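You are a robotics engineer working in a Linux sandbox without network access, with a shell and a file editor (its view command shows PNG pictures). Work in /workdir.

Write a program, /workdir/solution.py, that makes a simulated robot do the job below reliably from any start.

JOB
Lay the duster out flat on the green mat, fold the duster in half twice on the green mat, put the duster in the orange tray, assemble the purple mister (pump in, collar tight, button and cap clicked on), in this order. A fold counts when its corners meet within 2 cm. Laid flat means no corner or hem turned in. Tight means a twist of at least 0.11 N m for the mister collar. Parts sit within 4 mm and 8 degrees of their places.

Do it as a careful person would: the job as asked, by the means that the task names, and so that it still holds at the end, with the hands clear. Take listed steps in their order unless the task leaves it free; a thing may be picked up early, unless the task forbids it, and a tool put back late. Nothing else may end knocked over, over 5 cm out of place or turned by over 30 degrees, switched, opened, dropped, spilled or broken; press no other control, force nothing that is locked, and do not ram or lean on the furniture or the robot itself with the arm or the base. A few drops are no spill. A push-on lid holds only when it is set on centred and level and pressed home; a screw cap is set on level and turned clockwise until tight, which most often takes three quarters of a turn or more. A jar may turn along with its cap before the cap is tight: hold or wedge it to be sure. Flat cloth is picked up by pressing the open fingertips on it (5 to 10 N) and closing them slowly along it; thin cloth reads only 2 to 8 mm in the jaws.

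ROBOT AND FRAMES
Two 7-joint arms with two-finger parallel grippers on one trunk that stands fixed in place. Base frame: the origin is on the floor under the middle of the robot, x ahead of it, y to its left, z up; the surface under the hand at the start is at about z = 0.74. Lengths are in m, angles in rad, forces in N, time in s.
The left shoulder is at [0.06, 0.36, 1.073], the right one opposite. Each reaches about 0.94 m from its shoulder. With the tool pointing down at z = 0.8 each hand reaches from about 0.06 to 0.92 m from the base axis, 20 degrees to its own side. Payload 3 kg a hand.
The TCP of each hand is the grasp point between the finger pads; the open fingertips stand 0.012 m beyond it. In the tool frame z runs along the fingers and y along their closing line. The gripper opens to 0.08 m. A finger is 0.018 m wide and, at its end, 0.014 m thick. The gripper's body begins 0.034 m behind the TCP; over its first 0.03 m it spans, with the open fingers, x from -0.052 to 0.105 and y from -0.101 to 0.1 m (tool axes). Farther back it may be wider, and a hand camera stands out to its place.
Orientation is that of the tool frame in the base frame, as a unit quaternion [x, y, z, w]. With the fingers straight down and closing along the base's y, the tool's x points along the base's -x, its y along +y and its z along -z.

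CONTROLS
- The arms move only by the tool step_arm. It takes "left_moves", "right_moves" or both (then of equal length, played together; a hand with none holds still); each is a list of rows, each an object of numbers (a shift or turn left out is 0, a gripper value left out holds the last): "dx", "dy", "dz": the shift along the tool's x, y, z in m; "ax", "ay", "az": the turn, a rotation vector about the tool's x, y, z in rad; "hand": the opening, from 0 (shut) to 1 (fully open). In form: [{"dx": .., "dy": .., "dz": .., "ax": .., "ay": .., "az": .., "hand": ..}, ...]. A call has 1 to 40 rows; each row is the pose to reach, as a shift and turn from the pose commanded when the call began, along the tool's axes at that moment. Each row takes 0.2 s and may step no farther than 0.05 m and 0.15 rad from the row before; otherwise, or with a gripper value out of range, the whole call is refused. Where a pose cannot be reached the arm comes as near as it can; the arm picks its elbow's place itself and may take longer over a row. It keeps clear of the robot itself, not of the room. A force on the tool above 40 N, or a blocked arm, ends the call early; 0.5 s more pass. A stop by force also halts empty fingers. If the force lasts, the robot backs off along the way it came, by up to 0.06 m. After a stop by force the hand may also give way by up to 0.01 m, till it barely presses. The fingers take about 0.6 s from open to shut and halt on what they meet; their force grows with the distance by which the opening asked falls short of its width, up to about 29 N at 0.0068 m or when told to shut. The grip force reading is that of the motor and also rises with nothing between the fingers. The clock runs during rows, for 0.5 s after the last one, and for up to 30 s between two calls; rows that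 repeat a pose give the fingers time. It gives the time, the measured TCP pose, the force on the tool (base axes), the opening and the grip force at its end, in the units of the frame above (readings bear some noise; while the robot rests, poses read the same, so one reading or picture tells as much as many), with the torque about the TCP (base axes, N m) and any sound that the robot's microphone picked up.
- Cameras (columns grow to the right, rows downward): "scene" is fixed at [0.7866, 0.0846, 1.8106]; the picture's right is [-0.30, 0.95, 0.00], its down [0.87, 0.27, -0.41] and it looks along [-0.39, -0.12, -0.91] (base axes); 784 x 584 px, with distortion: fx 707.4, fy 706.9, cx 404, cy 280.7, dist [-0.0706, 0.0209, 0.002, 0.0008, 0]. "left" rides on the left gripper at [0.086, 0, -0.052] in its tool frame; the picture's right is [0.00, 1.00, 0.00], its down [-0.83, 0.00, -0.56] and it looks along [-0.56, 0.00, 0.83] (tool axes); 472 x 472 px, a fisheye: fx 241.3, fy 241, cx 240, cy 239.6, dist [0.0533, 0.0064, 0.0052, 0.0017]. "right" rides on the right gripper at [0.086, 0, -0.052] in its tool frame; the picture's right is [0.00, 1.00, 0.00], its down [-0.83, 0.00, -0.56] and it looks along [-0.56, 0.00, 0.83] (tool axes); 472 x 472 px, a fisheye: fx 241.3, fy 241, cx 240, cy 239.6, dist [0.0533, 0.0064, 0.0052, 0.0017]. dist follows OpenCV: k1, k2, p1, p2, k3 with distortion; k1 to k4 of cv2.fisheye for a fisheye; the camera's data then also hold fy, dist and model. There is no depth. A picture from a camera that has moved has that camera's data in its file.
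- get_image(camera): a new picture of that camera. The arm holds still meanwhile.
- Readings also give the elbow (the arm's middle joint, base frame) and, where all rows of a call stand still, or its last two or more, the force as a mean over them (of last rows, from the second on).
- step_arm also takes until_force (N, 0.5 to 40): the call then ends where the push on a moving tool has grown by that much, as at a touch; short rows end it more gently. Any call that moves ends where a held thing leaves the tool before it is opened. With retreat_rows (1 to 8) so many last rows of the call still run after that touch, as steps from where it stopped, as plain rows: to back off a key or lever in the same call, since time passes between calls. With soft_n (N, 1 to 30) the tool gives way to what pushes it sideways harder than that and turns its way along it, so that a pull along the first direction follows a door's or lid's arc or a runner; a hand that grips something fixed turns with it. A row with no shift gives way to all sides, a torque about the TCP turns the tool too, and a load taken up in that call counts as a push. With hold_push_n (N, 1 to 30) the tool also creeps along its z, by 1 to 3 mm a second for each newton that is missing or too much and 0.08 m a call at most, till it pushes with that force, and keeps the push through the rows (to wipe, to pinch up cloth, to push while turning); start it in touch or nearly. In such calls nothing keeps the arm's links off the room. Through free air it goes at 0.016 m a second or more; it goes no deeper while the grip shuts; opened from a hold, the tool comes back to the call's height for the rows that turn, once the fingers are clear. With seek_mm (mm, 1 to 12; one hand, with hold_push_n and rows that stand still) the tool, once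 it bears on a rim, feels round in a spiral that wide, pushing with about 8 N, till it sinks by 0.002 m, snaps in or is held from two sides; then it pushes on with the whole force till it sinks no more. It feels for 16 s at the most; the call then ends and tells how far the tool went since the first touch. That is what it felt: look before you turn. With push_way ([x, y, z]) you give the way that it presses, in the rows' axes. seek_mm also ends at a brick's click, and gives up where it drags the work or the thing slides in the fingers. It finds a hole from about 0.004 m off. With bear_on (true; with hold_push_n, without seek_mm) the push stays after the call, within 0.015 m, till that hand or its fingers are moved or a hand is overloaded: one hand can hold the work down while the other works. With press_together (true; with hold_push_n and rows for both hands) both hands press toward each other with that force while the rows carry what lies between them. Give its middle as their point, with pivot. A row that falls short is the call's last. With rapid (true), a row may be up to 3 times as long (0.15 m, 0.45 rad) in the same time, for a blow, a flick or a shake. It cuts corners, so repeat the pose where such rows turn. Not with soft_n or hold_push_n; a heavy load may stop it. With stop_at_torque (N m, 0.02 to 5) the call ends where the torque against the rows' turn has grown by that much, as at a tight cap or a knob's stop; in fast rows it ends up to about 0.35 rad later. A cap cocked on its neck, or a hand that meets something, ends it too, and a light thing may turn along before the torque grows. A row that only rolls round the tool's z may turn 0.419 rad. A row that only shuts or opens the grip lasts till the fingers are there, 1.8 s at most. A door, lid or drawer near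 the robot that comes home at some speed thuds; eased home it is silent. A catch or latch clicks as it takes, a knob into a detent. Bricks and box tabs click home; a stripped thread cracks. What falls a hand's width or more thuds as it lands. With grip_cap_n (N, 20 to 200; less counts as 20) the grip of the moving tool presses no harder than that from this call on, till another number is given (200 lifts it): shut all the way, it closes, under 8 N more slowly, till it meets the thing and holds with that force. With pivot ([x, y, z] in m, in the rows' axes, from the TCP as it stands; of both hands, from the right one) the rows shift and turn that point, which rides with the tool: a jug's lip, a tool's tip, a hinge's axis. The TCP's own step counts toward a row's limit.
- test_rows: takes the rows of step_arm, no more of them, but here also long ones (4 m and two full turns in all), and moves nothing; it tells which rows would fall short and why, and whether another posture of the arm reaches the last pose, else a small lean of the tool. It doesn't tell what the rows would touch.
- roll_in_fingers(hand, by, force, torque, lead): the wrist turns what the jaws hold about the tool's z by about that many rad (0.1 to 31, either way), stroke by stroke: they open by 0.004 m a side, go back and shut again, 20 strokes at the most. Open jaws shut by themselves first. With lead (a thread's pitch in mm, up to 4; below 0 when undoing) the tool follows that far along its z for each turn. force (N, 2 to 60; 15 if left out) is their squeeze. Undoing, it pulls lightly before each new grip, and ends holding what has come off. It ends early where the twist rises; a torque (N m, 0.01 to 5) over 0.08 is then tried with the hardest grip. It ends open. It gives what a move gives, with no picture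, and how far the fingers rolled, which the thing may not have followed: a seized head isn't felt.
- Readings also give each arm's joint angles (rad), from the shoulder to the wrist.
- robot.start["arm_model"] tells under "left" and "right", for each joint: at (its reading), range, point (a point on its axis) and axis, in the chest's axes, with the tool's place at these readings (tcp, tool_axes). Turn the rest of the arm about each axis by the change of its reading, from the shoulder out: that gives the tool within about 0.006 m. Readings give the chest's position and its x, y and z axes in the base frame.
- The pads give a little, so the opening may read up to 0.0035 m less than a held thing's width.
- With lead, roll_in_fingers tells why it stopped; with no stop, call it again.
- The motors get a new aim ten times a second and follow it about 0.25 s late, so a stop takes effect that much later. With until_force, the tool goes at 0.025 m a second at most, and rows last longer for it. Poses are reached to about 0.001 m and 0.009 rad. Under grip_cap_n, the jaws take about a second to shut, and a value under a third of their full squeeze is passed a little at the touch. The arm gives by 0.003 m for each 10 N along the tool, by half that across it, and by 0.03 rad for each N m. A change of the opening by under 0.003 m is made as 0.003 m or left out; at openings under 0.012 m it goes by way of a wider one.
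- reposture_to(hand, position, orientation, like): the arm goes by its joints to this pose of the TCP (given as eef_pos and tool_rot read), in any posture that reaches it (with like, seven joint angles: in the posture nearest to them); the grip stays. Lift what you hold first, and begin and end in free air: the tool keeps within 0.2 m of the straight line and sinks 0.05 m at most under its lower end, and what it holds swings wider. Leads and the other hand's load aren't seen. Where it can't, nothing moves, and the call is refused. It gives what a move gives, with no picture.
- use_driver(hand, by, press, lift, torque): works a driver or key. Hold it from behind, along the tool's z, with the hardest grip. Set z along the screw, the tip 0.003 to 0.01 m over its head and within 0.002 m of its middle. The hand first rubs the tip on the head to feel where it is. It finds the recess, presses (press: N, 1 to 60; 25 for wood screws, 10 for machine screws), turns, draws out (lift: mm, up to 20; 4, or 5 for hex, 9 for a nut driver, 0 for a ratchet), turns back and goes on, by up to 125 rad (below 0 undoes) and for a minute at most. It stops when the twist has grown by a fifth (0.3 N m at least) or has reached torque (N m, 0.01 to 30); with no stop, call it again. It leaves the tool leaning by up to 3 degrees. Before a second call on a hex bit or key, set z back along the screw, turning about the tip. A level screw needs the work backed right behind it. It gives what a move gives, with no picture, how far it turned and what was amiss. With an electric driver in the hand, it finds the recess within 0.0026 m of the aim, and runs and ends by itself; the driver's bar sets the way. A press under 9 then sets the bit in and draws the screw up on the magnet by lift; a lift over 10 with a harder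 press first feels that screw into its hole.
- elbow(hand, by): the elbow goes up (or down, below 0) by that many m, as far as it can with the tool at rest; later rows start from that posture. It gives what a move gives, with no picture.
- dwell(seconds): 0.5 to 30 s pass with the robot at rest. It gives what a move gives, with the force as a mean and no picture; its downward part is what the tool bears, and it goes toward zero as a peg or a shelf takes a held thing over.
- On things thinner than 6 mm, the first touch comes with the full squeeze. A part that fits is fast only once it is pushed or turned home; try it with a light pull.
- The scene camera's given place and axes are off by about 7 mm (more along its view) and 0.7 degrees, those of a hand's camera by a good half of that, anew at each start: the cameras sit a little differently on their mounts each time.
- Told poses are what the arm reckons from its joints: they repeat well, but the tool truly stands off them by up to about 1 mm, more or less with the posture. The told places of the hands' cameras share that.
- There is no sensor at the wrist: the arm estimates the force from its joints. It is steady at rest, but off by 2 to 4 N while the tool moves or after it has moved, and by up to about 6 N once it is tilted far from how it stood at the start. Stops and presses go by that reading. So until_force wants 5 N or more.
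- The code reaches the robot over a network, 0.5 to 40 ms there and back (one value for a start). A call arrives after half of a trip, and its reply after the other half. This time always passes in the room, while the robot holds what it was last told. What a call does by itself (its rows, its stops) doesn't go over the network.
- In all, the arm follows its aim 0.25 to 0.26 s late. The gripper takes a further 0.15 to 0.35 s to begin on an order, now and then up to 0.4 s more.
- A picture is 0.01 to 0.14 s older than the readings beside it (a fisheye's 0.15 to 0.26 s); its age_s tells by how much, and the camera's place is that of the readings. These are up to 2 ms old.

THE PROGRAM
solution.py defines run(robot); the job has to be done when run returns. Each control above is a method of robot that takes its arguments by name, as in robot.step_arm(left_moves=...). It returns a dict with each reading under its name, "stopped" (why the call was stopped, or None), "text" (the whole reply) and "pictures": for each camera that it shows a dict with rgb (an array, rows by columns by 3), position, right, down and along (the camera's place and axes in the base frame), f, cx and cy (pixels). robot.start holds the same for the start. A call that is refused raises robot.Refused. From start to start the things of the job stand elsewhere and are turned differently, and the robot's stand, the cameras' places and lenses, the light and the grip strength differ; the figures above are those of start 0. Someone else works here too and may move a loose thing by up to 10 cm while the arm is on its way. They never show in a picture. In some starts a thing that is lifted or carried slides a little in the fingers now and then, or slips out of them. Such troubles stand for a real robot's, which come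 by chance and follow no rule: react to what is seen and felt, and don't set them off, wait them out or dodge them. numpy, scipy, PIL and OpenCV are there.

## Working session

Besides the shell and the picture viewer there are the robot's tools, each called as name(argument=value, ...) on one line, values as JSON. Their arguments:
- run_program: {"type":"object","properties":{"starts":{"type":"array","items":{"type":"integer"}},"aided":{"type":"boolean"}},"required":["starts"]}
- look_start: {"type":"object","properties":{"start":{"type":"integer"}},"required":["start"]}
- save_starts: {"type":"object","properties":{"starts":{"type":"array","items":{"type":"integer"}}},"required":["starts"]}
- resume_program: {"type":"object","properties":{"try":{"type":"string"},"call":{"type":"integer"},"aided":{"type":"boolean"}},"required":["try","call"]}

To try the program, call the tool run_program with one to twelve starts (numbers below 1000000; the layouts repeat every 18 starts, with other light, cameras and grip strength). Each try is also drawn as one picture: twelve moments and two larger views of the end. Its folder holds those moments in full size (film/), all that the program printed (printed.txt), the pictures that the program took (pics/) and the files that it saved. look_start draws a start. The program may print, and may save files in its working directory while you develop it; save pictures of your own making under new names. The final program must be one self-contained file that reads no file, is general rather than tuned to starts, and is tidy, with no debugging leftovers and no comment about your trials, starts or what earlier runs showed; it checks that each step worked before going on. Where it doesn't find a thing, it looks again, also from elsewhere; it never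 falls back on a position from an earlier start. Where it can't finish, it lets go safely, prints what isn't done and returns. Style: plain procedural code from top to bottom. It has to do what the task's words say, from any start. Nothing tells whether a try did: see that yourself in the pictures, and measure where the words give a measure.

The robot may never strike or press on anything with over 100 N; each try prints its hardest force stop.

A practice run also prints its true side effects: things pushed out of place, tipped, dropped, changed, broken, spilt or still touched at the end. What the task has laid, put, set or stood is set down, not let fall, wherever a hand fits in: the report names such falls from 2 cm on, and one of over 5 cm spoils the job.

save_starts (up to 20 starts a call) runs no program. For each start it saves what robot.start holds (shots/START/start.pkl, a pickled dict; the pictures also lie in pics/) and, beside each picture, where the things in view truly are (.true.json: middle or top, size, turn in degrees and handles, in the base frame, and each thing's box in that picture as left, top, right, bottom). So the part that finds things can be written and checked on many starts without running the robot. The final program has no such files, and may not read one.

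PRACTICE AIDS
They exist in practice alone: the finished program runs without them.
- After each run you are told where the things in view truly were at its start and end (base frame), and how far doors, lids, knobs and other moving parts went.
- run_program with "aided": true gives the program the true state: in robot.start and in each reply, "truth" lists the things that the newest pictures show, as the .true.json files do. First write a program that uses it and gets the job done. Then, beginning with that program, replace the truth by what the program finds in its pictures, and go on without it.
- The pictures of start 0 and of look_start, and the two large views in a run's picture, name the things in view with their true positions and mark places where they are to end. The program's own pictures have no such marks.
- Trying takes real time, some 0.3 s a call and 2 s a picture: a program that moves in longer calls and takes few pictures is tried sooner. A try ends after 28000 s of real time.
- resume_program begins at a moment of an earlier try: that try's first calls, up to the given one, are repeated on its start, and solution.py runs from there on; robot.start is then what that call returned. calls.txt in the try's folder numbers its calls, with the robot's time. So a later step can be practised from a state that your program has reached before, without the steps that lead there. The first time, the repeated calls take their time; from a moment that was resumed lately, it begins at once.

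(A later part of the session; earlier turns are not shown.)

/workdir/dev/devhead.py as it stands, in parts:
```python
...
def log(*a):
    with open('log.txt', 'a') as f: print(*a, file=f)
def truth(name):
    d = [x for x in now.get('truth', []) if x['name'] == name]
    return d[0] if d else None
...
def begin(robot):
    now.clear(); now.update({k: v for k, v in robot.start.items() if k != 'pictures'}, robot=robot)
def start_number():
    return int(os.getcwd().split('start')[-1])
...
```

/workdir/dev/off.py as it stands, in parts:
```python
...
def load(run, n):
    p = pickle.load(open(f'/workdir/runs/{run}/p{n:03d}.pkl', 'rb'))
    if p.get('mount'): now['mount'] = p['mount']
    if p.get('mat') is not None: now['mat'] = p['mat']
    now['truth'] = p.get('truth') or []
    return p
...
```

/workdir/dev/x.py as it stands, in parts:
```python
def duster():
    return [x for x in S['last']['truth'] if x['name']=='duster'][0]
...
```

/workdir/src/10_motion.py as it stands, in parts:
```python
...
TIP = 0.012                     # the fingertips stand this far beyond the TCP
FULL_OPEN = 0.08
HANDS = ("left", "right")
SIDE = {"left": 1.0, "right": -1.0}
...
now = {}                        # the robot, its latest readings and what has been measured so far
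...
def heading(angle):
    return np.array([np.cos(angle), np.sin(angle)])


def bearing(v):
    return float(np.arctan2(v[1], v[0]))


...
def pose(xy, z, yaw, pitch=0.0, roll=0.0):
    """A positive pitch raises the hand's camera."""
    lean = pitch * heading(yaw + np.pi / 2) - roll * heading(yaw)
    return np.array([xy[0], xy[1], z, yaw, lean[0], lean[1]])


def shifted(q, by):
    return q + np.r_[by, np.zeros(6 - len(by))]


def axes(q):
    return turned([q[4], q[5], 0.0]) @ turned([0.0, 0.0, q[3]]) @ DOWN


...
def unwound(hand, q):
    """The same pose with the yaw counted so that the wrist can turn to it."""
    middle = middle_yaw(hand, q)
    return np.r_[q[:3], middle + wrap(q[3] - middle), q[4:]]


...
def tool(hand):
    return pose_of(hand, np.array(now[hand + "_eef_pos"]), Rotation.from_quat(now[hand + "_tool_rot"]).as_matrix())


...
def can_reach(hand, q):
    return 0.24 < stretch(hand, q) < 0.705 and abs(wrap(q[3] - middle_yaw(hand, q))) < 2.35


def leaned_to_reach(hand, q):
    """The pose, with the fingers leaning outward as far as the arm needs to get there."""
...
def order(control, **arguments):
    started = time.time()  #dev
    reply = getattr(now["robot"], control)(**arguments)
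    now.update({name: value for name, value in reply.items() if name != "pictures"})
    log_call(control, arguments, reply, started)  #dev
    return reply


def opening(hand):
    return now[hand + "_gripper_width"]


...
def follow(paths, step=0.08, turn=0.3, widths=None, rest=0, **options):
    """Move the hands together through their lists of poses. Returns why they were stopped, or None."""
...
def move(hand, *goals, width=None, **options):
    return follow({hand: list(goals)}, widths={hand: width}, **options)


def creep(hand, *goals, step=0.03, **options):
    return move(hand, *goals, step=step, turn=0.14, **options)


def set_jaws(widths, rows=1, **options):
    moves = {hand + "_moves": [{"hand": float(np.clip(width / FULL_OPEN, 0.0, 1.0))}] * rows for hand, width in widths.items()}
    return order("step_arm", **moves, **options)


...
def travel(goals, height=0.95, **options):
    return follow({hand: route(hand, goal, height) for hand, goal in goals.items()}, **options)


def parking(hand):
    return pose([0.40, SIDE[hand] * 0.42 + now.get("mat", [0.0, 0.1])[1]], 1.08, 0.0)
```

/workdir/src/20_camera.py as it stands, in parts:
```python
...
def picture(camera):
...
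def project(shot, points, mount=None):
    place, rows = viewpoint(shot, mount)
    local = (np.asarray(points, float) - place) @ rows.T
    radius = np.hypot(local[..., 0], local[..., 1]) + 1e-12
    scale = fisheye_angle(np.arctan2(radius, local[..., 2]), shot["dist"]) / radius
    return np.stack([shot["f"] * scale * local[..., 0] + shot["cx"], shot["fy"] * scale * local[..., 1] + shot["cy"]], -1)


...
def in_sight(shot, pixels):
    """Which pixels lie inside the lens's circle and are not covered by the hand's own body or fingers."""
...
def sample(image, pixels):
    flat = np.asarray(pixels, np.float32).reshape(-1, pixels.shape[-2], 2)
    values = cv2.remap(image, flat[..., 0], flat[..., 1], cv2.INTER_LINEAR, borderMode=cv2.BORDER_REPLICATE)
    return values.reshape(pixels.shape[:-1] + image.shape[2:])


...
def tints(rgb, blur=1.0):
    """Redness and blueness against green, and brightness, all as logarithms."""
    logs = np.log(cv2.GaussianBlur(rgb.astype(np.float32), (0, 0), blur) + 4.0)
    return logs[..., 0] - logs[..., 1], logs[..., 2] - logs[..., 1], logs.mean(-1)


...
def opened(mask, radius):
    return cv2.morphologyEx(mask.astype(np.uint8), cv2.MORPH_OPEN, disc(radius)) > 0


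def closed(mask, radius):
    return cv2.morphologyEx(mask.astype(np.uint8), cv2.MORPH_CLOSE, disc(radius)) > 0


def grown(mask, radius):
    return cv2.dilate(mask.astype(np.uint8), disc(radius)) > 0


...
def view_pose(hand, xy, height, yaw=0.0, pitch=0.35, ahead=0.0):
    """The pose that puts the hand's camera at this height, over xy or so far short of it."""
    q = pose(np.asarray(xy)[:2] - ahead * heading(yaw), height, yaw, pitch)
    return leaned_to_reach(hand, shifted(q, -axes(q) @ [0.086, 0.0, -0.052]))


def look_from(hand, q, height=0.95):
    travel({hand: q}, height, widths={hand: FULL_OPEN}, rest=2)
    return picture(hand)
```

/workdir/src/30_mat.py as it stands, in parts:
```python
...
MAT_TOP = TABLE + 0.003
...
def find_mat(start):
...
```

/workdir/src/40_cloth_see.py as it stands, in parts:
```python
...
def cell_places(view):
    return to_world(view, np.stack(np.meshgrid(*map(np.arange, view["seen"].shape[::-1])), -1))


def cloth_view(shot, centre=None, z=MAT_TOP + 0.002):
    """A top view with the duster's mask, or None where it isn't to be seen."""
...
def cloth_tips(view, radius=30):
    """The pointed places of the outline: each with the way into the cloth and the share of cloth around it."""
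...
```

```bash
cd /workdir && cat src/20_camera.py src/30_mat.py src/40_cloth_see.py
```

```text
# ---------------------------------------------------------------- cameras

def picture(camera):
    shot = dict(order("get_image", camera=camera)["pictures"][camera], camera=camera)
    if camera in HANDS:
        shot["opening"] = opening(camera)
        shot["tool"] = tool(camera)
    keep_picture(shot)  #dev
    return shot


def viewpoint(shot, mount=None):
    """The camera's place and its axes (as rows), with the measured error of its mount taken out."""
    if mount is None:
        mount = now.get("mount", {}).get(shot["camera"], np.zeros(6))
    u, _, v = np.linalg.svd(np.array([shot["right"], shot["down"], shot["along"]], float))
    return shot["position"] + mount[:3] @ u @ v, turned(mount[3:]) @ u @ v


def fisheye_angle(angle, k):
    square = angle * angle
    return angle * (1 + square * (k[0] + square * (k[1] + square * (k[2] + square * k[3]))))


def project(shot, points, mount=None):
    place, rows = viewpoint(shot, mount)
    local = (np.asarray(points, float) - place) @ rows.T
    radius = np.hypot(local[..., 0], local[..., 1]) + 1e-12
    scale = fisheye_angle(np.arctan2(radius, local[..., 2]), shot["dist"]) / radius
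    return np.stack([shot["f"] * scale * local[..., 0] + shot["cx"], shot["fy"] * scale * local[..., 1] + shot["cy"]], -1)


def rays(shot, pixels, mount=None):
    flat = (np.asarray(pixels, float) - [shot["cx"], shot["cy"]]) / [shot["f"], shot["fy"]]
    radius = np.linalg.norm(flat, axis=-1) + 1e-12
    table = np.linspace(0.0, 1.6, 400)
    angle = np.interp(radius, fisheye_angle(table, shot["dist"]), table)
    local = np.concatenate([flat * (np.sin(angle) / radius)[..., None], np.cos(angle)[..., None]], -1)
    return local @ viewpoint(shot, mount)[1]


def on_level(shot, pixels, z, mount=None):
    place, way = viewpoint(shot, mount)[0], rays(shot, pixels, mount)
    return place + way * ((z - place[2]) / np.minimum(way[..., 2], -1e-3))[..., None]


def in_sight(shot, pixels):
    """Which pixels lie inside the lens's circle and are not covered by the hand's own body or fingers."""
    x, y = (pixels[..., 0] - shot["cx"]), (pixels[..., 1] - shot["cy"])
    size = shot["rgb"].shape
    inside = (np.abs(pixels - [size[1] / 2, size[0] / 2]) < np.array([size[1], size[0]]) / 2 - 3).all(-1)
    x, y = x / shot["f"], y / shot["fy"]
    gap = 8.6 * shot["opening"] / 2
    finger = (y > 0.21) & (np.abs(x) > gap - 0.06) & (np.abs(x) < gap + 0.22 + 0.85 * (y - 0.21))
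    return inside & (np.hypot(x, y) < 1.12) & (y < 0.62 - 0.16 * x * x) & ~finger


def sample(image, pixels):
    flat = np.asarray(pixels, np.float32).reshape(-1, pixels.shape[-2], 2)
    values = cv2.remap(image, flat[..., 0], flat[..., 1], cv2.INTER_LINEAR, borderMode=cv2.BORDER_REPLICATE)
    return values.reshape(pixels.shape[:-1] + image.shape[2:])


def top_view(shot, centre, half, z, cell=0.001):
    """The picture laid out on a level: rows run along x and columns along y."""
    line = np.arange(-half + cell / 2, half, cell)
    x, y = np.meshgrid(centre[0] + line, centre[1] + line, indexing="ij")
    pixels = project(shot, np.stack([x, y, np.full_like(x, z)], -1))
    return {"rgb": sample(shot["rgb"].astype(np.float32), pixels), "seen": in_sight(shot, pixels),
            "origin": np.array([x[0, 0], y[0, 0]]), "cell": cell}


def to_world(view, cells):
    """From (column, row) of a top view to (x, y)."""
    return view["origin"] + np.asarray(cells, float)[..., ::-1] * view["cell"]


def to_cells(view, points):
    return ((np.asarray(points, float)[..., :2] - view["origin"]) / view["cell"])[..., ::-1]


def tints(rgb, blur=1.0):
    """Redness and blueness against green, and brightness, all as logarithms."""
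    logs = np.log(cv2.GaussianBlur(rgb.astype(np.float32), (0, 0), blur) + 4.0)
    return logs[..., 0] - logs[..., 1], logs[..., 2] - logs[..., 1], logs.mean(-1)


def disc(radius):
    return cv2.getStructuringElement(cv2.MORPH_ELLIPSE, (2 * radius + 1, 2 * radius + 1))


def opened(mask, radius):
    return cv2.morphologyEx(mask.astype(np.uint8), cv2.MORPH_OPEN, disc(radius)) > 0


def closed(mask, radius):
    return cv2.morphologyEx(mask.astype(np.uint8), cv2.MORPH_CLOSE, disc(radius)) > 0


def grown(mask, radius):
    return cv2.dilate(mask.astype(np.uint8), disc(radius)) > 0


def patches(mask, least=1):
    """The connected parts of a mask, the largest first."""
    count, labels, stats, _ = cv2.connectedComponentsWithStats(mask.astype(np.uint8))
    ranked = sorted(range(1, count), key=lambda i: -stats[i, cv2.CC_STAT_AREA])
    return [labels == i for i in ranked[:12] if stats[i, cv2.CC_STAT_AREA] >= least]


def outline(mask):
    found = cv2.findContours(mask.astype(np.uint8), cv2.RETR_EXTERNAL, cv2.CHAIN_APPROX_NONE)[0]
    return max(found, key=len)[:, 0].astype(np.float32)


def view_pose(hand, xy, height, yaw=0.0, pitch=0.35, ahead=0.0):
    """The pose that puts the hand's camera at this height, over xy or so far short of it."""
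    q = pose(np.asarray(xy)[:2] - ahead * heading(yaw), height, yaw, pitch)
    return leaned_to_reach(hand, shifted(q, -axes(q) @ [0.086, 0.0, -0.052]))


def look_from(hand, q, height=0.95):
    travel({hand: q}, height, widths={hand: FULL_OPEN}, rest=2)
    return picture(hand)


# ---------------------------------------------------------------- the mat, and the cameras' mounts
# The mat is [x, y, yaw, half its side].

MAT_TOP = TABLE + 0.003
MAT_HALF = 0.195


def rough_mat(shots):
    green = None
    for shot in shots:
        view = top_view(shot, [0.6, 0.1], 0.6, MAT_TOP, 0.004)
        red, blue, _ = tints(view["rgb"])
        mask = opened((red < -0.35) & (blue < 0.02) & (blue > red) & view["seen"], 2)
        green = mask if green is None else green | mask
    for patch in patches(green, 2000):
        box = to_world(view, cv2.boxPoints(cv2.minAreaRect(outline(patch))))
        sides = np.linalg.norm(box - np.roll(box, 1, 0), axis=1)
        if np.abs(sides - 2 * MAT_HALF).max() < 0.05:
            return np.r_[box.mean(0), wrap(4 * bearing(box[1] - box[0])) / 4, MAT_HALF]
    return None


def mat_edge_pixels(shot, mat, mount, reach):
    """Where green gives way to the table in the picture: a list of pixels for each side of the mat."""
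    found = []
    steps = np.linspace(-reach, reach, int(4 * reach) + 1)
    image = shot["rgb"].astype(np.float32)
    for side in range(4):
        out = heading(mat[2] + side * np.pi / 2)
        line = mat[:2] + mat[3] * out + np.outer(np.linspace(-0.17, 0.17, 50), [-out[1], out[0]])
        middle, beyond, beside = (project(shot, np.c_[line + by, np.full(len(line), MAT_TOP)], mount)
                                  for by in (0.0, 0.002 * out, 0.002 * np.array([-out[1], out[0]])))
        along = (beside - middle) / np.linalg.norm(beside - middle, axis=1, keepdims=True)
        across = along[:, ::-1] * [1, -1]
        across *= np.sign((across * (beyond - middle)).sum(1))[:, None]
        probes = middle[:, None] + steps[None, :, None] * across[:, None]
        colours = sum(sample(image, probes + k * along[:, None]) for k in (-1.5, 0.0, 1.5)) / 3
        inner, outer = colours[:, :3].mean(1) + 4, colours[:, -3:].mean(1) + 4
        share = ((colours + 4 - inner[:, None]) * (outer - inner)[:, None]).sum(2) / (((outer - inner) ** 2).sum(1)[:, None] + 1)
        good = in_sight(shot, probes).all(1) & (inner[:, 0] < 0.75 * inner[:, 1]) & (outer[:, 0] > 1.5 * inner[:, 0])
        good &= (np.abs(np.log(outer[:, 0] / outer[:, 1])) < 0.2) & (np.abs(np.diff(share > 0.5, axis=1)).sum(1) == 1)
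        pixels = []
        for i in np.flatnonzero(good):
            k = int(np.argmax(share[i] > 0.5))
            pixels.append(middle[i] + across[i] * np.interp(0.5, share[i, k - 1:k + 1], steps[k - 1:k + 1]) if k else middle[i])
        found.append(np.reshape(pixels, (-1, 2)))
    return found


def fit_mat_and_mounts(shots, mat):
    """The mat's edges, seen from several poses, tell where it lies and how each camera truly sits on its hand."""
    def mount_of(values, shot):
        return values[4:10] if shot["camera"] == "left" else values[10:16]

    def misses(values):
        parts = [values[4:] / np.tile([0.004] * 3 + [0.007] * 3, 2), [(values[3] - MAT_HALF) / 0.001]]
        for shot, sides in zip(shots, edges):
            for side, pixels in enumerate(sides):
                if len(pixels):
                    out = heading(values[2] + side * np.pi / 2)
                    outside = (shot["position"][:2] - mat[:2]) @ out > MAT_HALF
                    points = on_level(shot, pixels, TABLE if outside else MAT_TOP, mount_of(values, shot))
                    sight = points - shot["position"]
                    slant = np.hypot(sight[:, :2] @ out, sight[:, 2]) / np.abs(sight[:, 2])
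                    parts.append(((points[:, :2] - values[:2]) @ out - values[3]) / (0.003 * slant * np.linalg.norm(sight, axis=1)))
        return np.concatenate(parts)

    values = np.r_[mat, np.zeros(12)]
    for reach in (18, 8, 4):
        edges = [mat_edge_pixels(shot, values[:4], mount_of(values, shot), reach) for shot in shots]
        fit = least_squares(misses, values, loss="soft_l1", x_scale=0.005, max_nfev=12)
        values = fit.x
    log("mat", values[:4].round(4), "mounts", values[4:10].round(4), values[10:].round(4), "points", [sum(map(len, e)) for e in edges], "rms", np.sqrt(np.mean(fit.fun ** 2)).round(2))  #dev
    now["mat"] = values[:4]
    now["mount"] = {"left": values[4:10], "right": values[10:]}


def find_mat(start):
    shots = [dict(start["pictures"][hand], camera=hand, opening=opening(hand)) for hand in HANDS]
    for spot in ([0.55, 0.12], [0.65, 0.25], [0.5, -0.05], None):
        mat = rough_mat(shots)
        if mat is not None or spot is None:
            break
        travel({"right": parking("right")})
        shots = [look_from("left", view_pose("left", spot, 1.2))]
    if mat is None:
        return False
    now["mat"] = mat
    shots = []
    for hand, other in (("right", "left"), ("left", "right")):
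        travel({other: parking(other)})
        near = mat[:2] + ([-0.08, -0.08] if hand == "right" else [-0.03, 0.0])
        for height, yaw, pitch in ((0.99, 2.6, 0.45), (1.12, 1.4, 0.1), (0.95, 0.7, 0.6), (1.15, 0.0, 0.3)):
            shots.append(look_from(hand, view_pose(hand, near, height, -SIDE[hand] * yaw, pitch)))
    fit_mat_and_mounts(shots, mat)
    return True


# ---------------------------------------------------------------- seeing the duster

def on_mat(points, margin=0.0):
    mat = now["mat"]
    offset = np.asarray(points)[..., :2] - mat[:2]
    return np.maximum(np.abs(offset @ heading(mat[2])), np.abs(offset @ heading(mat[2] + np.pi / 2))) < mat[3] - margin


def cell_places(view):
    return to_world(view, np.stack(np.meshgrid(*map(np.arange, view["seen"].shape[::-1])), -1))


def cloth_view(shot, centre=None, z=MAT_TOP + 0.002):
    """A top view with the duster's mask, or None where it isn't to be seen."""
    view = top_view(shot, now["mat"][:2] if centre is None else centre, 0.29, z)
    red, blue, light = tints(view["rgb"])
    mat = on_mat(cell_places(view), 0.004) & view["seen"]
    green = mat & (red < -0.35)
    bare = np.median(red[green]) if green.sum() > 500 else -0.65
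    dyed = opened((red > 0.3) & (blue > -0.2) & (blue < 0.25) & view["seen"], 1)
    woven = closed(dyed, 14)
    mask = opened(np.where(mat, (red > 0.55 * bare) & (blue < 0.3) & grown(dyed, 24), woven), 2)
    found = [p for p in patches(mask, 3000) if (p & dyed).sum() > 0.35 * p.sum()]
    if not found:
        return None
    view.update(mask=ndimage.binary_fill_holes(found[0]), red=red, light=light)
    return view


def cloth_tips(view, radius=30):
    """The pointed places of the outline: each with the way into the cloth and the share of cloth around it."""
    mask = view["mask"].astype(np.float32)
    kernel = disc(radius).astype(np.float32)
    offsets = np.arange(-radius, radius + 1, dtype=np.float32)
    rim = outline(view["mask"])
    at = rim[:, 1].astype(int), rim[:, 0].astype(int)
    share, along_x, along_y = (cv2.filter2D(mask, -1, k / kernel.sum(), borderType=cv2.BORDER_CONSTANT)[at]
                               for k in (kernel, kernel * offsets[:, None], kernel * offsets[None, :]))
    sharpest = (share == ndimage.minimum_filter1d(share, 41, mode="wrap")) & (share < 0.42)
    return [{"at": to_world(view, rim[i]), "inward": unit([along_x[i], along_y[i]]), "share": float(share[i])}
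            for i in np.flatnonzero(sharpest)]
```

```bash
cd /workdir && cat dev/devhead.py dev/build.py dev/off.py dev/e6.py dev/tops.py dev/mont.py
```

```text
import time, pickle, os, sys
def log(*a):
    with open('log.txt', 'a') as f: print(*a, file=f)
def truth(name):
    d = [x for x in now.get('truth', []) if x['name'] == name]
    return d[0] if d else None
def log_call(control, arguments, reply, started):
    now['calls'] = now.get('calls', 0) + 1
    if control == 'get_image':
        log(f"#{now['calls']} image {arguments['camera']} -> p{now.get('npic', 0) + 1:03d}"); return
    hs = [h for h in HANDS if h + '_moves' in arguments or arguments.get('hand') == h]
    opts = {k: v for k, v in arguments.items() if not k.endswith('_moves') and k != 'rapid'}
    n = max([len(v) for k, v in arguments.items() if k.endswith('_moves')] + [0])
    s = f"#{now['calls']} t={now['time']:.1f} ({time.time() - started:.0f}s) {control if control != 'step_arm' else ''} n{n} {opts or ''}"
    for h in hs:
        s += f" {h[0].upper()} {np.round(tool(h)[:3], 4).tolist()} {np.round(tool(h)[3:], 2).tolist()} F{now[h + '_force']} w{opening(h)}"
    extra = [l for l in reply['text'].split('\n') if not l.startswith(('time', 'left_', 'right_', 'chest', 'left joints', 'right joints', 'truth'))]
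    log(s, ('| ' + ' '.join(extra)[:260]) if extra else '')
def keep_picture(shot):
    now['npic'] = now.get('npic', 0) + 1
    pickle.dump(dict(shot, truth=now.get('truth'), mat=now.get('mat'), mount=now.get('mount'), call=now['calls']), open(f"p{now['npic']:03d}.pkl", 'wb'))
def begin(robot):
    now.clear(); now.update({k: v for k, v in robot.start.items() if k != 'pictures'}, robot=robot)
def start_number():
    return int(os.getcwd().split('start')[-1])
def restore(run, n):
    p = pickle.load(open(f'/workdir/runs/{run}/p{n:03d}.pkl', 'rb')); now['mat'] = p['mat']; now['mount'] = p['mount']
import sys, glob, re
final = '--final' in sys.argv
extra = [a for a in sys.argv[1:] if not a.startswith('--')]
s = ''.join(open(f).read() for f in sorted(glob.glob('/workdir/src/*.py')))
if final:
    s = ''.join(l for l in s.splitlines(True) if not l.rstrip().endswith('#dev'))
else:
    s = open('/workdir/dev/devhead.py').read() + s + ''.join(open(f).read() for f in extra)
s = s.rstrip() + '\n'
compile(s, 'solution.py', 'exec')
open('/workdir/solution.py', 'w').write(s)
print('built', len(s.splitlines()), 'lines')
"""exec this for offline work"""
import sys, glob
sys.path.insert(0, '/workdir/dev')
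exec(open('/workdir/dev/devhead.py').read() + ''.join(open(f).read() for f in sorted(glob.glob('/workdir/src/*.py'))))
from mont import mont
def log(*a): print(*a)
np.set_printoptions(suppress=True, linewidth=200)
def load(run, n):
    p = pickle.load(open(f'/workdir/runs/{run}/p{n:03d}.pkl', 'rb'))
    if p.get('mount'): now['mount'] = p['mount']
    if p.get('mat') is not None: now['mat'] = p['mat']
    now['truth'] = p.get('truth') or []
    return p
def bgr(rgb, gain=1.0): return np.ascontiguousarray(np.clip(rgb[..., ::-1] * float(gain), 0, 255).astype(np.uint8))
def mat_look():
    return cloth_view(look_from('left', view_pose('left', now['mat'][:2], 1.14, 0.0, 0.4)))

def best_yaw(hand, xy, yaw, prefer=None):
    qs=[unwound(hand, pose(xy, 0.76, yaw+k*np.pi)) for k in (0,1)]
    return min(qs,key=lambda q: abs(q[3]-middle_yaw(hand,q)))[3]

def run(robot):
    begin(robot)
    find_mat(robot.start)
    k=start_number(); variant=k%3
    mat=now['mat']; b=mat[:2]+[-0.085,-0.256]
    travel({'left':parking('left')})
    for xy,h,yaw,pitch in ((b+[-0.04,-0.08],1.06,0,0.45),(b+[-0.1,0.0],1.02,-0.5,0.3),(b+[-0.08,-0.19],1.02,0.8,0.3),(b+[0.08,-0.07],1.02,2.8,0.3)):
        look_from('right', view_pose('right',xy,h,yaw,pitch))
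    travel({'right':parking('right')})
    last=None
    for n in range(3):
        v=mat_look()
        tips=cloth_tips(v); c=cell_places(v)[v['mask']].mean(0)
        ref=c if last is None else last
        tips=[t for t in tips if stretch('left',pose(t['at']+0.028*t['inward'],0.757,0))<0.705]
        t=max(tips,key=lambda t: np.linalg.norm(t['at']-ref)-0.2*t['share'])
        xy=t['at']+0.028*t['inward']
        # final yaw so that the drag (towards +y) has the wanted relation
        drag=np.array([-0.3,0.95])
        yaw=best_yaw('left',xy,bearing(t['inward']))
        want={0:[np.pi/2,-np.pi/2],1:[0.0],2:[np.pi]}[variant]   # bearing(inward) - bearing(drag)
        ends=[unwound('left',pose(mat[:2],1.0,yaw+bearing(drag)+w-bearing(t['inward']))) for w in want]
        yaw2=min(ends,key=lambda q: abs(q[3]-middle_yaw('left',q)))[3]
        log('PASS',n,'variant',variant,t,yaw,yaw2,truth('duster'))
        travel({'left':pose(xy,0.82,yaw)},0.9,widths={'left':0.03})
        creep('left',pose(xy,0.762,yaw))
        if n==0:
            order('step_arm',left_moves=[{'hand':0.375},{'hand':0.0}],hold_push_n=7)
        elif n==1:
            creep('left',pose(xy,0.75,yaw),until_force=5)
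            z=tool('left')[2]
            creep('left',pose(xy,z-0.0015,yaw))
            set_jaws({'left':0.0})
        else:
            order('step_arm',left_moves=[{'hand':0.375}],hold_push_n=7)
            set_jaws({'left':0.0})
        end=mat[:2]+[-0.13,0.175]; st=end-0.36*drag
        move('left',pose(xy,0.85,yaw),leaned_to_reach('left',pose((xy+mat[:2])/2,1.1,yaw)),leaned_to_reach('left',pose(st,1.14,yaw2)))
        log('HANG',opening('left'),truth('duster'))
        arc=[leaned_to_reach('left',pose(st+drag*0.36*np.sin(a),0.765+0.375*np.cos(a),yaw2)) for a in np.linspace(0.15,np.pi/2,10)]
        move('left',*arc)
        set_jaws({'left':0.05})
        move('left',pose(end,0.86,yaw2))
        last=end
    mat_look()
exec(open('/workdir/dev/off.py').read())
def draw_top(p, half=0.24):
    v=cloth_view(p)
    if v is None: return np.zeros((480,480,3),np.uint8)
    im=bgr(v['rgb'],200/np.percentile(v['rgb'][v['mask']],97))
    cv2.polylines(im,[outline(v['mask']).astype(np.int32)],True,(255,255,255),1)
    if 'draw_extra' in globals(): draw_extra(im,v)
    d=truth('duster')
    im=np.ascontiguousarray(im[::-1,::-1]); n=im.shape[0]-1
    if d:
        for i,c in enumerate(d['own_corners']):
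            q=tuple(int(n-x) for x in to_cells(v,c)); cv2.circle(im,q,4,(255,255,0),-1); cv2.putText(im,f'{i}:{(c[2]-0.743)*1000:.0f}',(q[0]+5,q[1]),0,0.6,(0,255,255),2)
    k=int(290-half*1000)
    return im[k:-k,k:-k].copy()
if __name__=='__main__':
    ims=[];lab=[]
    for a in sys.argv[3:]:
        run,ns=a.split(':')
        for n in ns.split(','):
            if os.path.exists(f'/workdir/runs/{run}/p{int(n):03d}.pkl'): ims.append(draw_top(load(run,int(n)))); lab.append(f'{run[9:]}:{n}')
    cv2.imwrite('/workdir/v/a.png',mont(ims,int(sys.argv[1]),float(sys.argv[2]),1,lab))
import sys, cv2, numpy as np
def mont(ims, cols=3, scale=1.0, gain=1.0, labels=None):
    ims=[cv2.resize(i,None,fx=scale,fy=scale,interpolation=cv2.INTER_CUBIC if scale>1 else cv2.INTER_AREA) for i in ims]
    ims=[np.clip(i.astype(np.float32)*gain,0,255).astype(np.uint8) for i in ims]
    ims=[cv2.cvtColor(i,cv2.COLOR_GRAY2BGR) if i.ndim==2 else i for i in ims]
    h=max(i.shape[0] for i in ims); w=max(i.shape[1] for i in ims)
    rows=(len(ims)+cols-1)//cols
    out=np.zeros((rows*h,cols*w,3),np.uint8)
    for k,i in enumerate(ims):
        if labels: cv2.putText(i,str(labels[k]),(4,16),0,0.5,(0,255,255),1)
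        out[k//cols*h:k//cols*h+i.shape[0],k%cols*w:k%cols*w+i.shape[1]]=i
    return out
if __name__=='__main__':
    out,cols,scale,gain=sys.argv[1],int(sys.argv[2]),float(sys.argv[3]),float(sys.argv[4])
    fs=sys.argv[5:]
    cv2.imwrite(out,mont([cv2.imread(f) for f in fs],cols,scale,gain,[f.split('/')[-1][:-4] for f in fs]))
```

View /workdir/start0/pics/000_scene.png

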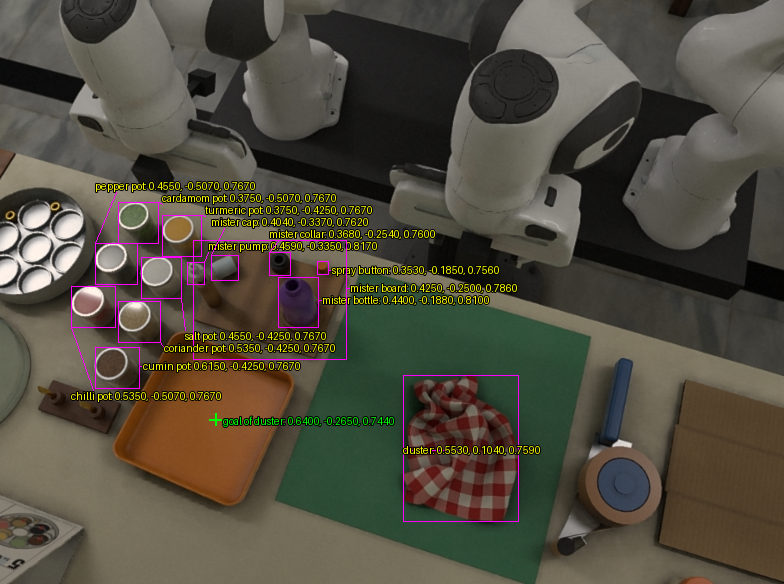

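```bash
cd /workdir && cat start0/pics/000_scene.true.json 2>/dev/null | head -50; ls shots/0 shots/0/pics; python3 -c "
import json
d=json.load(open('shots/0/pics/'+[f for f in __import__('os').listdir('shots/0/pics') if 'scene' in f and 'true' in f][0]))
for x in (d if isinstance(d,list) else d.get('things',d)): print(x)
"; python3 dev/tops.py 3 0.8 008_start2:13 008_start4:13 008_start6:13 008_start9:13 008_start11:13 008_start13:13 008_start15:13 008_start16:13 008_start17:13
```

```text
shots/0:
pics
start.pkl

shots/0/pics:
000_left.json
000_left.png
000_left.true.json
000_right.json
000_right.png
000_right.true.json
000_scene.json
000_scene.png
000_scene.true.json
{'name': 'duster', 'centre': [0.553, 0.104, 0.759], 'corners': [[0.453, 0.104, 0.749], [0.495, 0.016, 0.754], [0.663, 0.053, 0.745], [0.648, 0.194, 0.752]], 'top_z': 0.8, 'own_corners': [[0.503, 0.028, 0.744], [0.453, 0.104, 0.749], [0.626, 0.138, 0.744], [0.663, 0.053, 0.745]], 'lies_open': 0.32, 'box': [403, 375, 518, 521]}
{'name': 'green mat', 'top': [0.525, 0.068, 0.743], 'size': [0.39, 0.39], 'yaw': 90.0}
{'name': 'duster tray', 'top': [0.64, -0.265, 0.744], 'size': [0.196, 0.196], 'yaw': -94.0}
{'name': 'mister pump', 'centre': [0.459, -0.335, 0.817], 'size': [0.024, 0.024, 0.138], 'yaw': -90.0, 'tilt': 2, 'foot_top_z': [0.748, 0.886], 'box': [187, 262, 204, 284]}
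{'name': 'mister collar', 'centre': [0.368, -0.254, 0.76], 'size': [0.032, 0.032, 0.025], 'yaw': -96.0, 'tilt': 0, 'foot_top_z': [0.748, 0.773], 'box': [269, 252, 290, 275]}
{'name': 'spray button', 'centre': [0.353, -0.185, 0.756], 'size': [0.016, 0.016, 0.017], 'yaw': -23.0, 'tilt': 0, 'foot_top_z': [0.748, 0.765], 'box': [317, 261, 328, 274]}
{'name': 'mister cap', 'centre': [0.404, -0.337, 0.762], 'size': [0.029, 0.029, 0.035], 'yaw': -43.0, 'tilt': 90, 'foot_top_z': [0.748, 0.777], 'box': [211, 255, 238, 280]}
{'name': 'mister bottle', 'centre': [0.44, -0.188, 0.81], 'size': [0.052, 0.052, 0.125], 'yaw': -90.0, 'tilt': 0, 'foot_top_z': [0.748, 0.873], 'box': [278, 277, 318, 327]}
{'name': 'turmeric pot', 'centre': [0.375, -0.425, 0.767], 'size': [0.05, 0.05, 0.054], 'yaw': 90.0, 'tilt': 0, 'foot_top_z': [0.74, 0.794], 'box': [162, 215, 201, 256]}
{'name': 'salt pot', 'centre': [0.455, -0.425, 0.767], 'size': [0.05, 0.05, 0.054], 'yaw': 90.0, 'tilt': 0, 'foot_top_z': [0.74, 0.794], 'box': [141, 257, 181, 298]}
{'name': 'mister board', 'centre': [0.425, -0.25, 0.786], 'size': [0.21, 0.15, 0.093], 'yaw': -90.0, 'tilt': 0, 'foot_top_z': [0.74, 0.833], 'box': [193, 240, 346, 359]}
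{'name': 'coriander pot', 'centre': [0.535, -0.425, 0.767], 'size': [0.05, 0.05, 0.054], 'yaw': 90.0, 'tilt': 0, 'foot_top_z': [0.74, 0.794], 'box': [118, 301, 160, 342]}
{'name': 'cardamom pot', 'centre': [0.375, -0.507, 0.767], 'size': [0.05, 0.05, 0.054], 'yaw': 90.0, 'tilt': 0, 'foot_top_z': [0.74, 0.794], 'box': [118, 202, 158, 243]}
{'name': 'pepper pot', 'centre': [0.455, -0.507, 0.767], 'size': [0.05, 0.05, 0.054], 'yaw': 90.0, 'tilt': 0, 'foot_top_z': [0.74, 0.794], 'box': [95, 243, 137, 284]}
{'name': 'chilli pot', 'centre': [0.535, -0.507, 0.767], 'size': [0.05, 0.05, 0.054], 'yaw': 90.0, 'tilt': 0, 'foot_top_z': [0.74, 0.794], 'box': [71, 286, 115, 327]}
{'name': 'cumin pot', 'centre': [0.615, -0.425, 0.767], 'size': [0.05, 0.05, 0.054], 'yaw': 90.0, 'tilt': 0, 'foot_top_z': [0.74, 0.794], 'box': [95, 347, 139, 388]}
```

View /workdir/v/a.png

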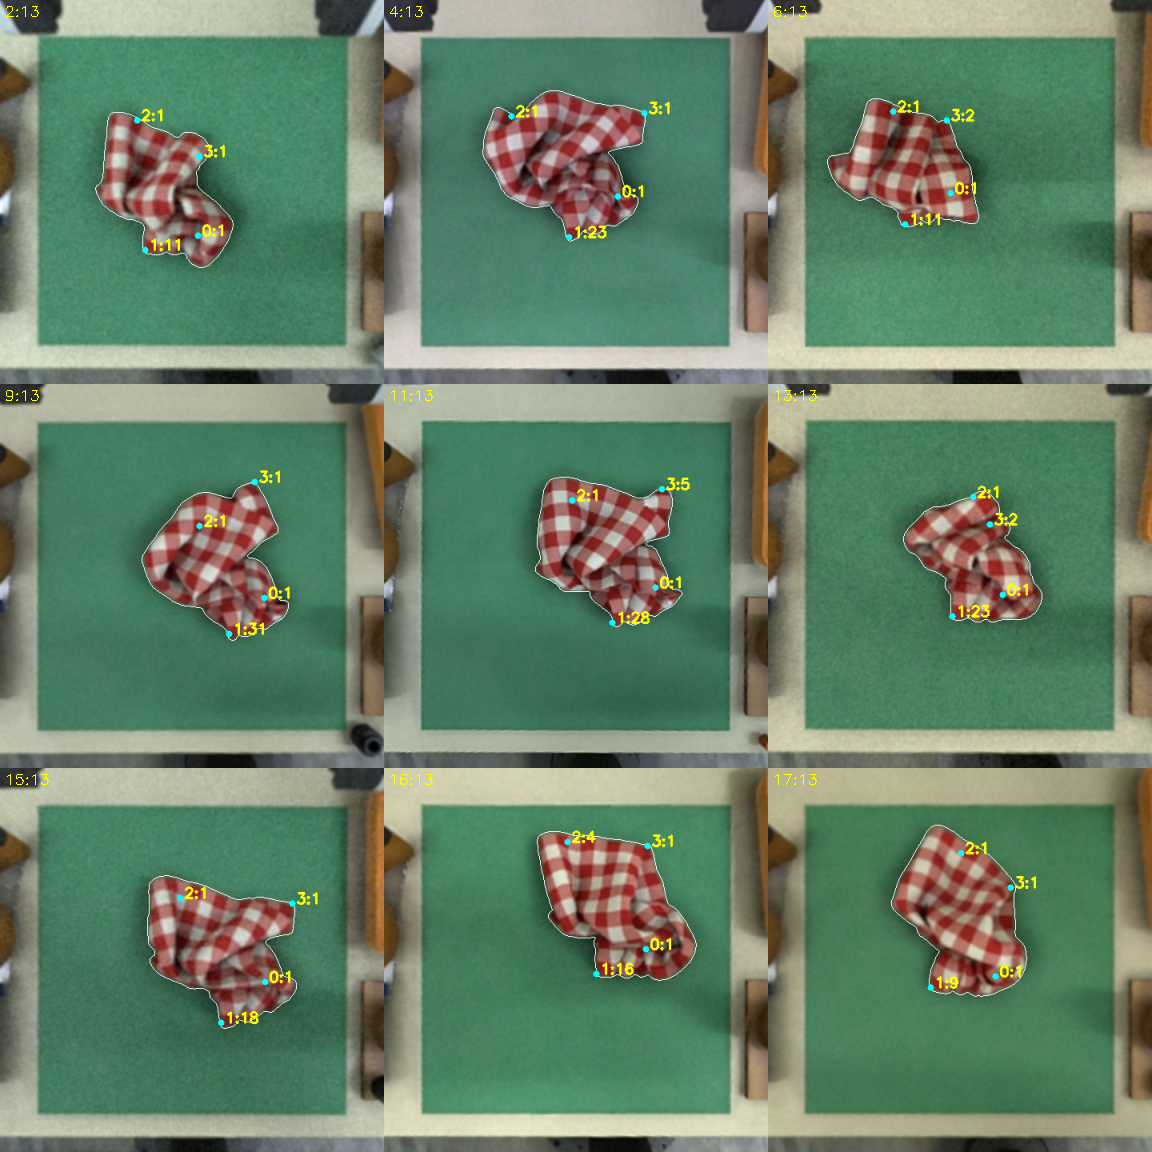

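```bash
cd /workdir && python3 - <<'E'
import json,glob
for k in range(18):
    d=json.load(open(f'shots/{k}/pics/000_scene.true.json')); d=d if isinstance(d,list) else d['things']
    g={x['name']:x for x in d}
    m=g['green mat']['top']; 
    o=[n for n in g if n not in ('duster','green mat','duster tray') and 'mister' not in n and 'pot' not in n and 'button' not in n]
    print(k,m[:2],g['duster tray']['top'][:2],g['duster tray']['yaw'],o)
E
cat > src/15_hand.py <<'E'
# ---------------------------------------------------------------- the hand's shape, in the tool frame

def block(x, y, z):
    lines = [np.linspace(low, high, int(np.ceil((high - low) / 0.009)) + 1) for low, high in (x, y, z)]
    grid = np.stack(np.meshgrid(*lines, indexing="ij"), -1)
    shell = np.ones(grid.shape[:3], bool)
    shell[1:-1, 1:-1, 1:-1] = False
    return grid[shell]


BODY = np.concatenate([block((-0.021, 0.021), (-0.102, 0.102), (-0.07, -0.034)),
                       block((-0.032, 0.032), (-0.102, 0.102), (-0.105, -0.07)),
                       block((-0.053, -0.028), (-0.017, 0.017), (-0.078, -0.038)),
                       block((0.073, 0.109), (-0.016, 0.016), (-0.08, -0.044)),
                       block((0.03, 0.073), (-0.012, 0.012), (-0.1, -0.06)),
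                       block((-0.045, 0.045), (-0.045, 0.045), (-0.2, -0.105)),
                       block((-0.07, -0.03), (-0.07, -0.03), (-0.14, -0.1))])
FINGER = np.array([[x, share * np.interp(z, [-0.034, 0.0, TIP], [0.026, 0.016, 0.014]), z]
                   for x in (-0.0095, -0.003, 0.003, 0.0095) for share in (0.0, 0.33, 0.67, 1.0)
                   for z in np.linspace(-0.034, TIP, 9)])


def body_points(q):
    return q[:3] + BODY @ axes(q).T


def finger_points(q, width):
    one = FINGER + [0.0, width / 2, 0.0]
    return q[:3] + np.concatenate([one, one * [1, -1, 1]]) @ axes(q).T


E
cat > src/50_cloth_move.py <<'E'
# ---------------------------------------------------------------- handling the duster

DUSTER = 0.28                   # its side
INSET = 0.028                   # a corner is pinched this far in from its tip
PINCH_OPEN = 0.03
TOUCH = MAT_TOP + TIP + 0.002   # the TCP's height with the fingertips on one layer
CLUTTER = 0.9                   # beside the mat the hands stay above this


def at_mat(x, y):
    mat = now["mat"]
    return mat[:2] + x * heading(mat[2]) + y * heading(mat[2] + np.pi / 2)


def overhang(q):
    """How far the low parts of the hand stand out over the mat's sides."""
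    points = body_points(q)
    across = (points[:, :2] - now["mat"][:2]) @ heading(now["mat"][2] + np.pi / 2)
    return float(np.max(np.abs(across) * (points[:, 2] < CLUTTER))) - now["mat"][3]


def reachable(hand, q):
    """The pose, leaning as far as the arm needs, and raised so that the hand's body clears the mat."""
    q = leaned_to_reach(hand, q)
    return shifted(q, [0, 0, max(0.0, MAT_TOP + 0.012 - body_points(q)[:, 2].min())])


def pinch_pose(hand, xy, yaw):
    """The pose nearest to this yaw, or to its opposite, in which the hand can pinch at xy; None if there is none."""
    for off in (0.0, 0.15, -0.15, 0.3, -0.3, 0.5, -0.5, 0.75, -0.75, 1.0, -1.0, 1.3, -1.3):
        for half_turn in (0.0, np.pi):
            for pitch in (0.0, 0.12, -0.12, 0.25, -0.25):
                q = unwound(hand, pose(xy, TOUCH, yaw + off + half_turn, pitch))
                if can_reach(hand, q) and overhang(q) < 0.022:
                    return q
    return None


def pinch(poses, width=PINCH_OPEN, over=0.008):
    """Press the open fingertips on the cloth and close them. Tells whether each hand has cloth."""
    travel({hand: shifted(q, [0, 0, 0.07]) for hand, q in poses.items()}, 0.95, widths=dict.fromkeys(poses, width))
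    follow({hand: [shifted(q, [0, 0, over])] for hand, q in poses.items()}, 0.03, 0.14)
    order("step_arm", hold_push_n=7, **{hand + "_moves": [{"hand": width / FULL_OPEN}, {"hand": 0.0}] for hand in poses})
    return all(opening(hand) > 0.0007 for hand in poses)


def look_at_duster():
    return cloth_view(look_from("left", view_pose("left", now["mat"][:2], 1.14, 0.0, 0.4)))


def hanging_shape(shots, top):
    """The points under the hand at which all the pictures show the duster."""
    line = np.arange(-0.15, 0.15, 0.004)
    points = np.stack(np.meshgrid(top[0] + line, top[1] + line, top[2] - np.arange(0.1, 0.42, 0.004), indexing="ij"), -1)
    votes, empty = 0, False
    for shot in shots:
        red, blue, _ = tints(shot["rgb"])
        woven = grown(closed(opened((red > 0.3) & (blue > -0.2) & (blue < 0.25), 1), 13), 1)
        pixels = project(shot, points)
        seen, hit = in_sight(shot, pixels), sample(woven.astype(np.uint8), pixels) > 0
        votes, empty = votes + (seen & hit), empty | (seen & ~hit)
    labels, count = ndimage.label((votes >= 2) & ~empty, np.ones((3, 3, 3)))
    sizes = np.bincount(labels.ravel())[1:]
    return points[labels == 1 + np.argmax(sizes)] if count and sizes.max() > 300 else None


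def take_lowest_corner():
    """The left hand hangs the duster up and the right one takes its lowest point, which is a corner."""
    start = tool("left")
    top = leaned_to_reach("left", pose(at_mat(-0.05, 0.0), 1.28, -np.pi / 2))
    move("left", shifted(start, [0, 0, 0.12]), top, step=0.06)
    shots = []
    for yaw in (0.5, 2.1, 1.35):
        move("right", view_pose("right", top[:2], 1.0, yaw, -0.97, 0.28), width=FULL_OPEN, rest=2)
        shots.append(picture("right"))
    shape = hanging_shape(shots, top)
    if shape is None:
        return None
    lowest = shape[:, 2].min()
    grip = shape[np.abs(shape[:, 2] - lowest - 0.024) < 0.005].mean(0)
    log("HANG", top[:3], "lowest", shape[shape[:, 2] < lowest + 0.003].mean(0), "grip", grip, truth("duster"))  #dev
    goal = pose(grip[:2], grip[2], np.pi / 2, -1.4)
    move("right", shifted(goal, [0, -0.09, -0.01]))
    creep("right", shifted(goal, [0, -0.02, -0.01]), goal, rest=1)
    picture("right")  #dev
    set_jaws({"right": 0.0})
    picture("right")  #dev
    log("TAKEN", opening("left"), opening("right"), truth("duster"))  #dev
    return float(np.linalg.norm(tool("left")[:3] - tool("right")[:3]))


def held_pair(x, z, span, turn=np.pi / 2):
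    """The two hands' poses, side by side over the mat."""
    return {hand: reachable(hand, pose(at_mat(x, SIDE[hand] * span / 2), z, now["mat"][2] - SIDE[hand] * turn)) for hand in HANDS}


def lay_down(span, start, end, low, turn=np.pi / 2):
    """Draw the hanging duster onto the mat, its lower end first."""
    high = MAT_TOP + DUSTER + 0.005
    steps = [held_pair(start + (end - start) * share, low + (high - low) * (1 - share ** 1.25), span, turn)
             for share in np.linspace(0.0, 1.0, 12)]
    follow({hand: [steps[0][hand]] for hand in HANDS}, 0.05, 0.2, rest=3)
    log("READY", truth("duster"))  #dev
    return follow({hand: [step[hand] for step in steps[1:]] for hand in HANDS}, 0.045, 0.14)


def let_go(hands):
    set_jaws(dict.fromkeys(hands, 0.04))
    follow({hand: [leaned_to_reach(hand, shifted(tool(hand), [0, 0, 0.1]))] for hand in hands}, 0.04, 0.14)


E
cat > dev/e8.py <<'E'
def run(robot):
    begin(robot)
    find_mat(robot.start)
    k=start_number()
    v=look_at_duster()
    dist=ndimage.distance_transform_edt(v['mask'])*v['cell']
    ring=cell_places(v)[np.abs(dist-0.025)<0.001]
    c=cell_places(v)[v['mask']].mean(0)
    xy=ring[np.argmax((ring-c)@heading(np.pi/2)-0.0)]
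    q=pinch_pose('left',xy,bearing(c-xy))
    log('P',xy,q,truth('duster'))
    log('pinched',pinch({'left':q},over=0.015))
    span=take_lowest_corner()
    log('SPAN',span)
    follow({h:[p] for h,p in held_pair(-0.1,1.08,span).items()},0.05,0.2)
    lay_down(span,-0.17,0.16,0.785)
    log('LAID1',opening('left'),opening('right'),truth('duster'))
    let_go(['left'])
    v=cloth_view(look_from('left',view_pose('left',at_mat(-0.03,0.06),1.12,-0.5,0.4)))
    C=tool('right')[:2]
    tips=cloth_tips(v); log(tips,truth('duster'))
    t=min(tips,key=lambda t:t['at'][0])
    xy=t['at']+INSET*t['inward']
    q=pinch_pose('left',xy,bearing(t['inward']))
    log('D',xy,q,np.linalg.norm(xy-C))
    log('pinched',pinch({'left':q}))
    span=DUSTER-1.42*INSET
    follow({h:[shifted(tool(h),[0,0,0.08]),p] for h,p in held_pair(-0.1,1.08,span).items()},0.05,0.2)
    lay_down(span,-0.17,0.16,0.775,np.pi*0.6)
    log('LAID2',opening('left'),opening('right'),truth('duster'))
    let_go(HANDS)
    travel({'right':parking('right')})
    v=look_at_duster()
    log('END',v['mask'].sum(),cloth_tips(v),truth('duster'))
E
python3 dev/build.py dev/e8.py
```

```text
0 [0.525, 0.068] [0.64, -0.265] -94.0 []
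1 [0.525, 0.068] [0.663, -0.26] -87.0 []
2 [0.575, 0.118] [0.727, -0.222] -92.0 ['blue tape gun']
3 [0.525, 0.118] [0.664, -0.215] -89.0 ['spice spoon', 'blue tape gun']
4 [0.525, 0.168] [0.637, -0.164] -96.0 ['spice spoon', 'spoon rest']
5 [0.575, 0.168] [0.732, -0.153] -79.0 []
6 [0.475, 0.068] [0.623, -0.262] -93.0 ['spice spoon']
7 [0.525, 0.218] [0.679, -0.107] -81.0 ['spice spoon', 'orange tray', 'spoon rest']
8 [0.525, 0.118] [0.671, -0.213] -87.0 ['spice spoon', 'orange tray', 'blue tape gun']
9 [0.625, 0.118] [0.766, -0.209] -81.0 []
10 [0.625, 0.168] [0.742, -0.175] -91.0 ['spice spoon']
11 [0.625, 0.068] [0.736, -0.254] -91.0 []
12 [0.575, 0.168] [0.755, -0.164] -93.0 []
13 [0.575, 0.218] [0.701, -0.115] -99.0 ['spice spoon', 'orange tray', 'spoon rest']
14 [0.675, 0.118] [0.789, -0.217] -90.0 ['blue tape gun']
15 [0.575, 0.018] [0.685, -0.3] -90.0 ['blue tape gun']
16 [0.525, 0.118] [0.657, -0.213] -86.0 []
17 [0.675, 0.168] [0.814, -0.162] -84.0 ['blue tape gun']
built 654 lines
```

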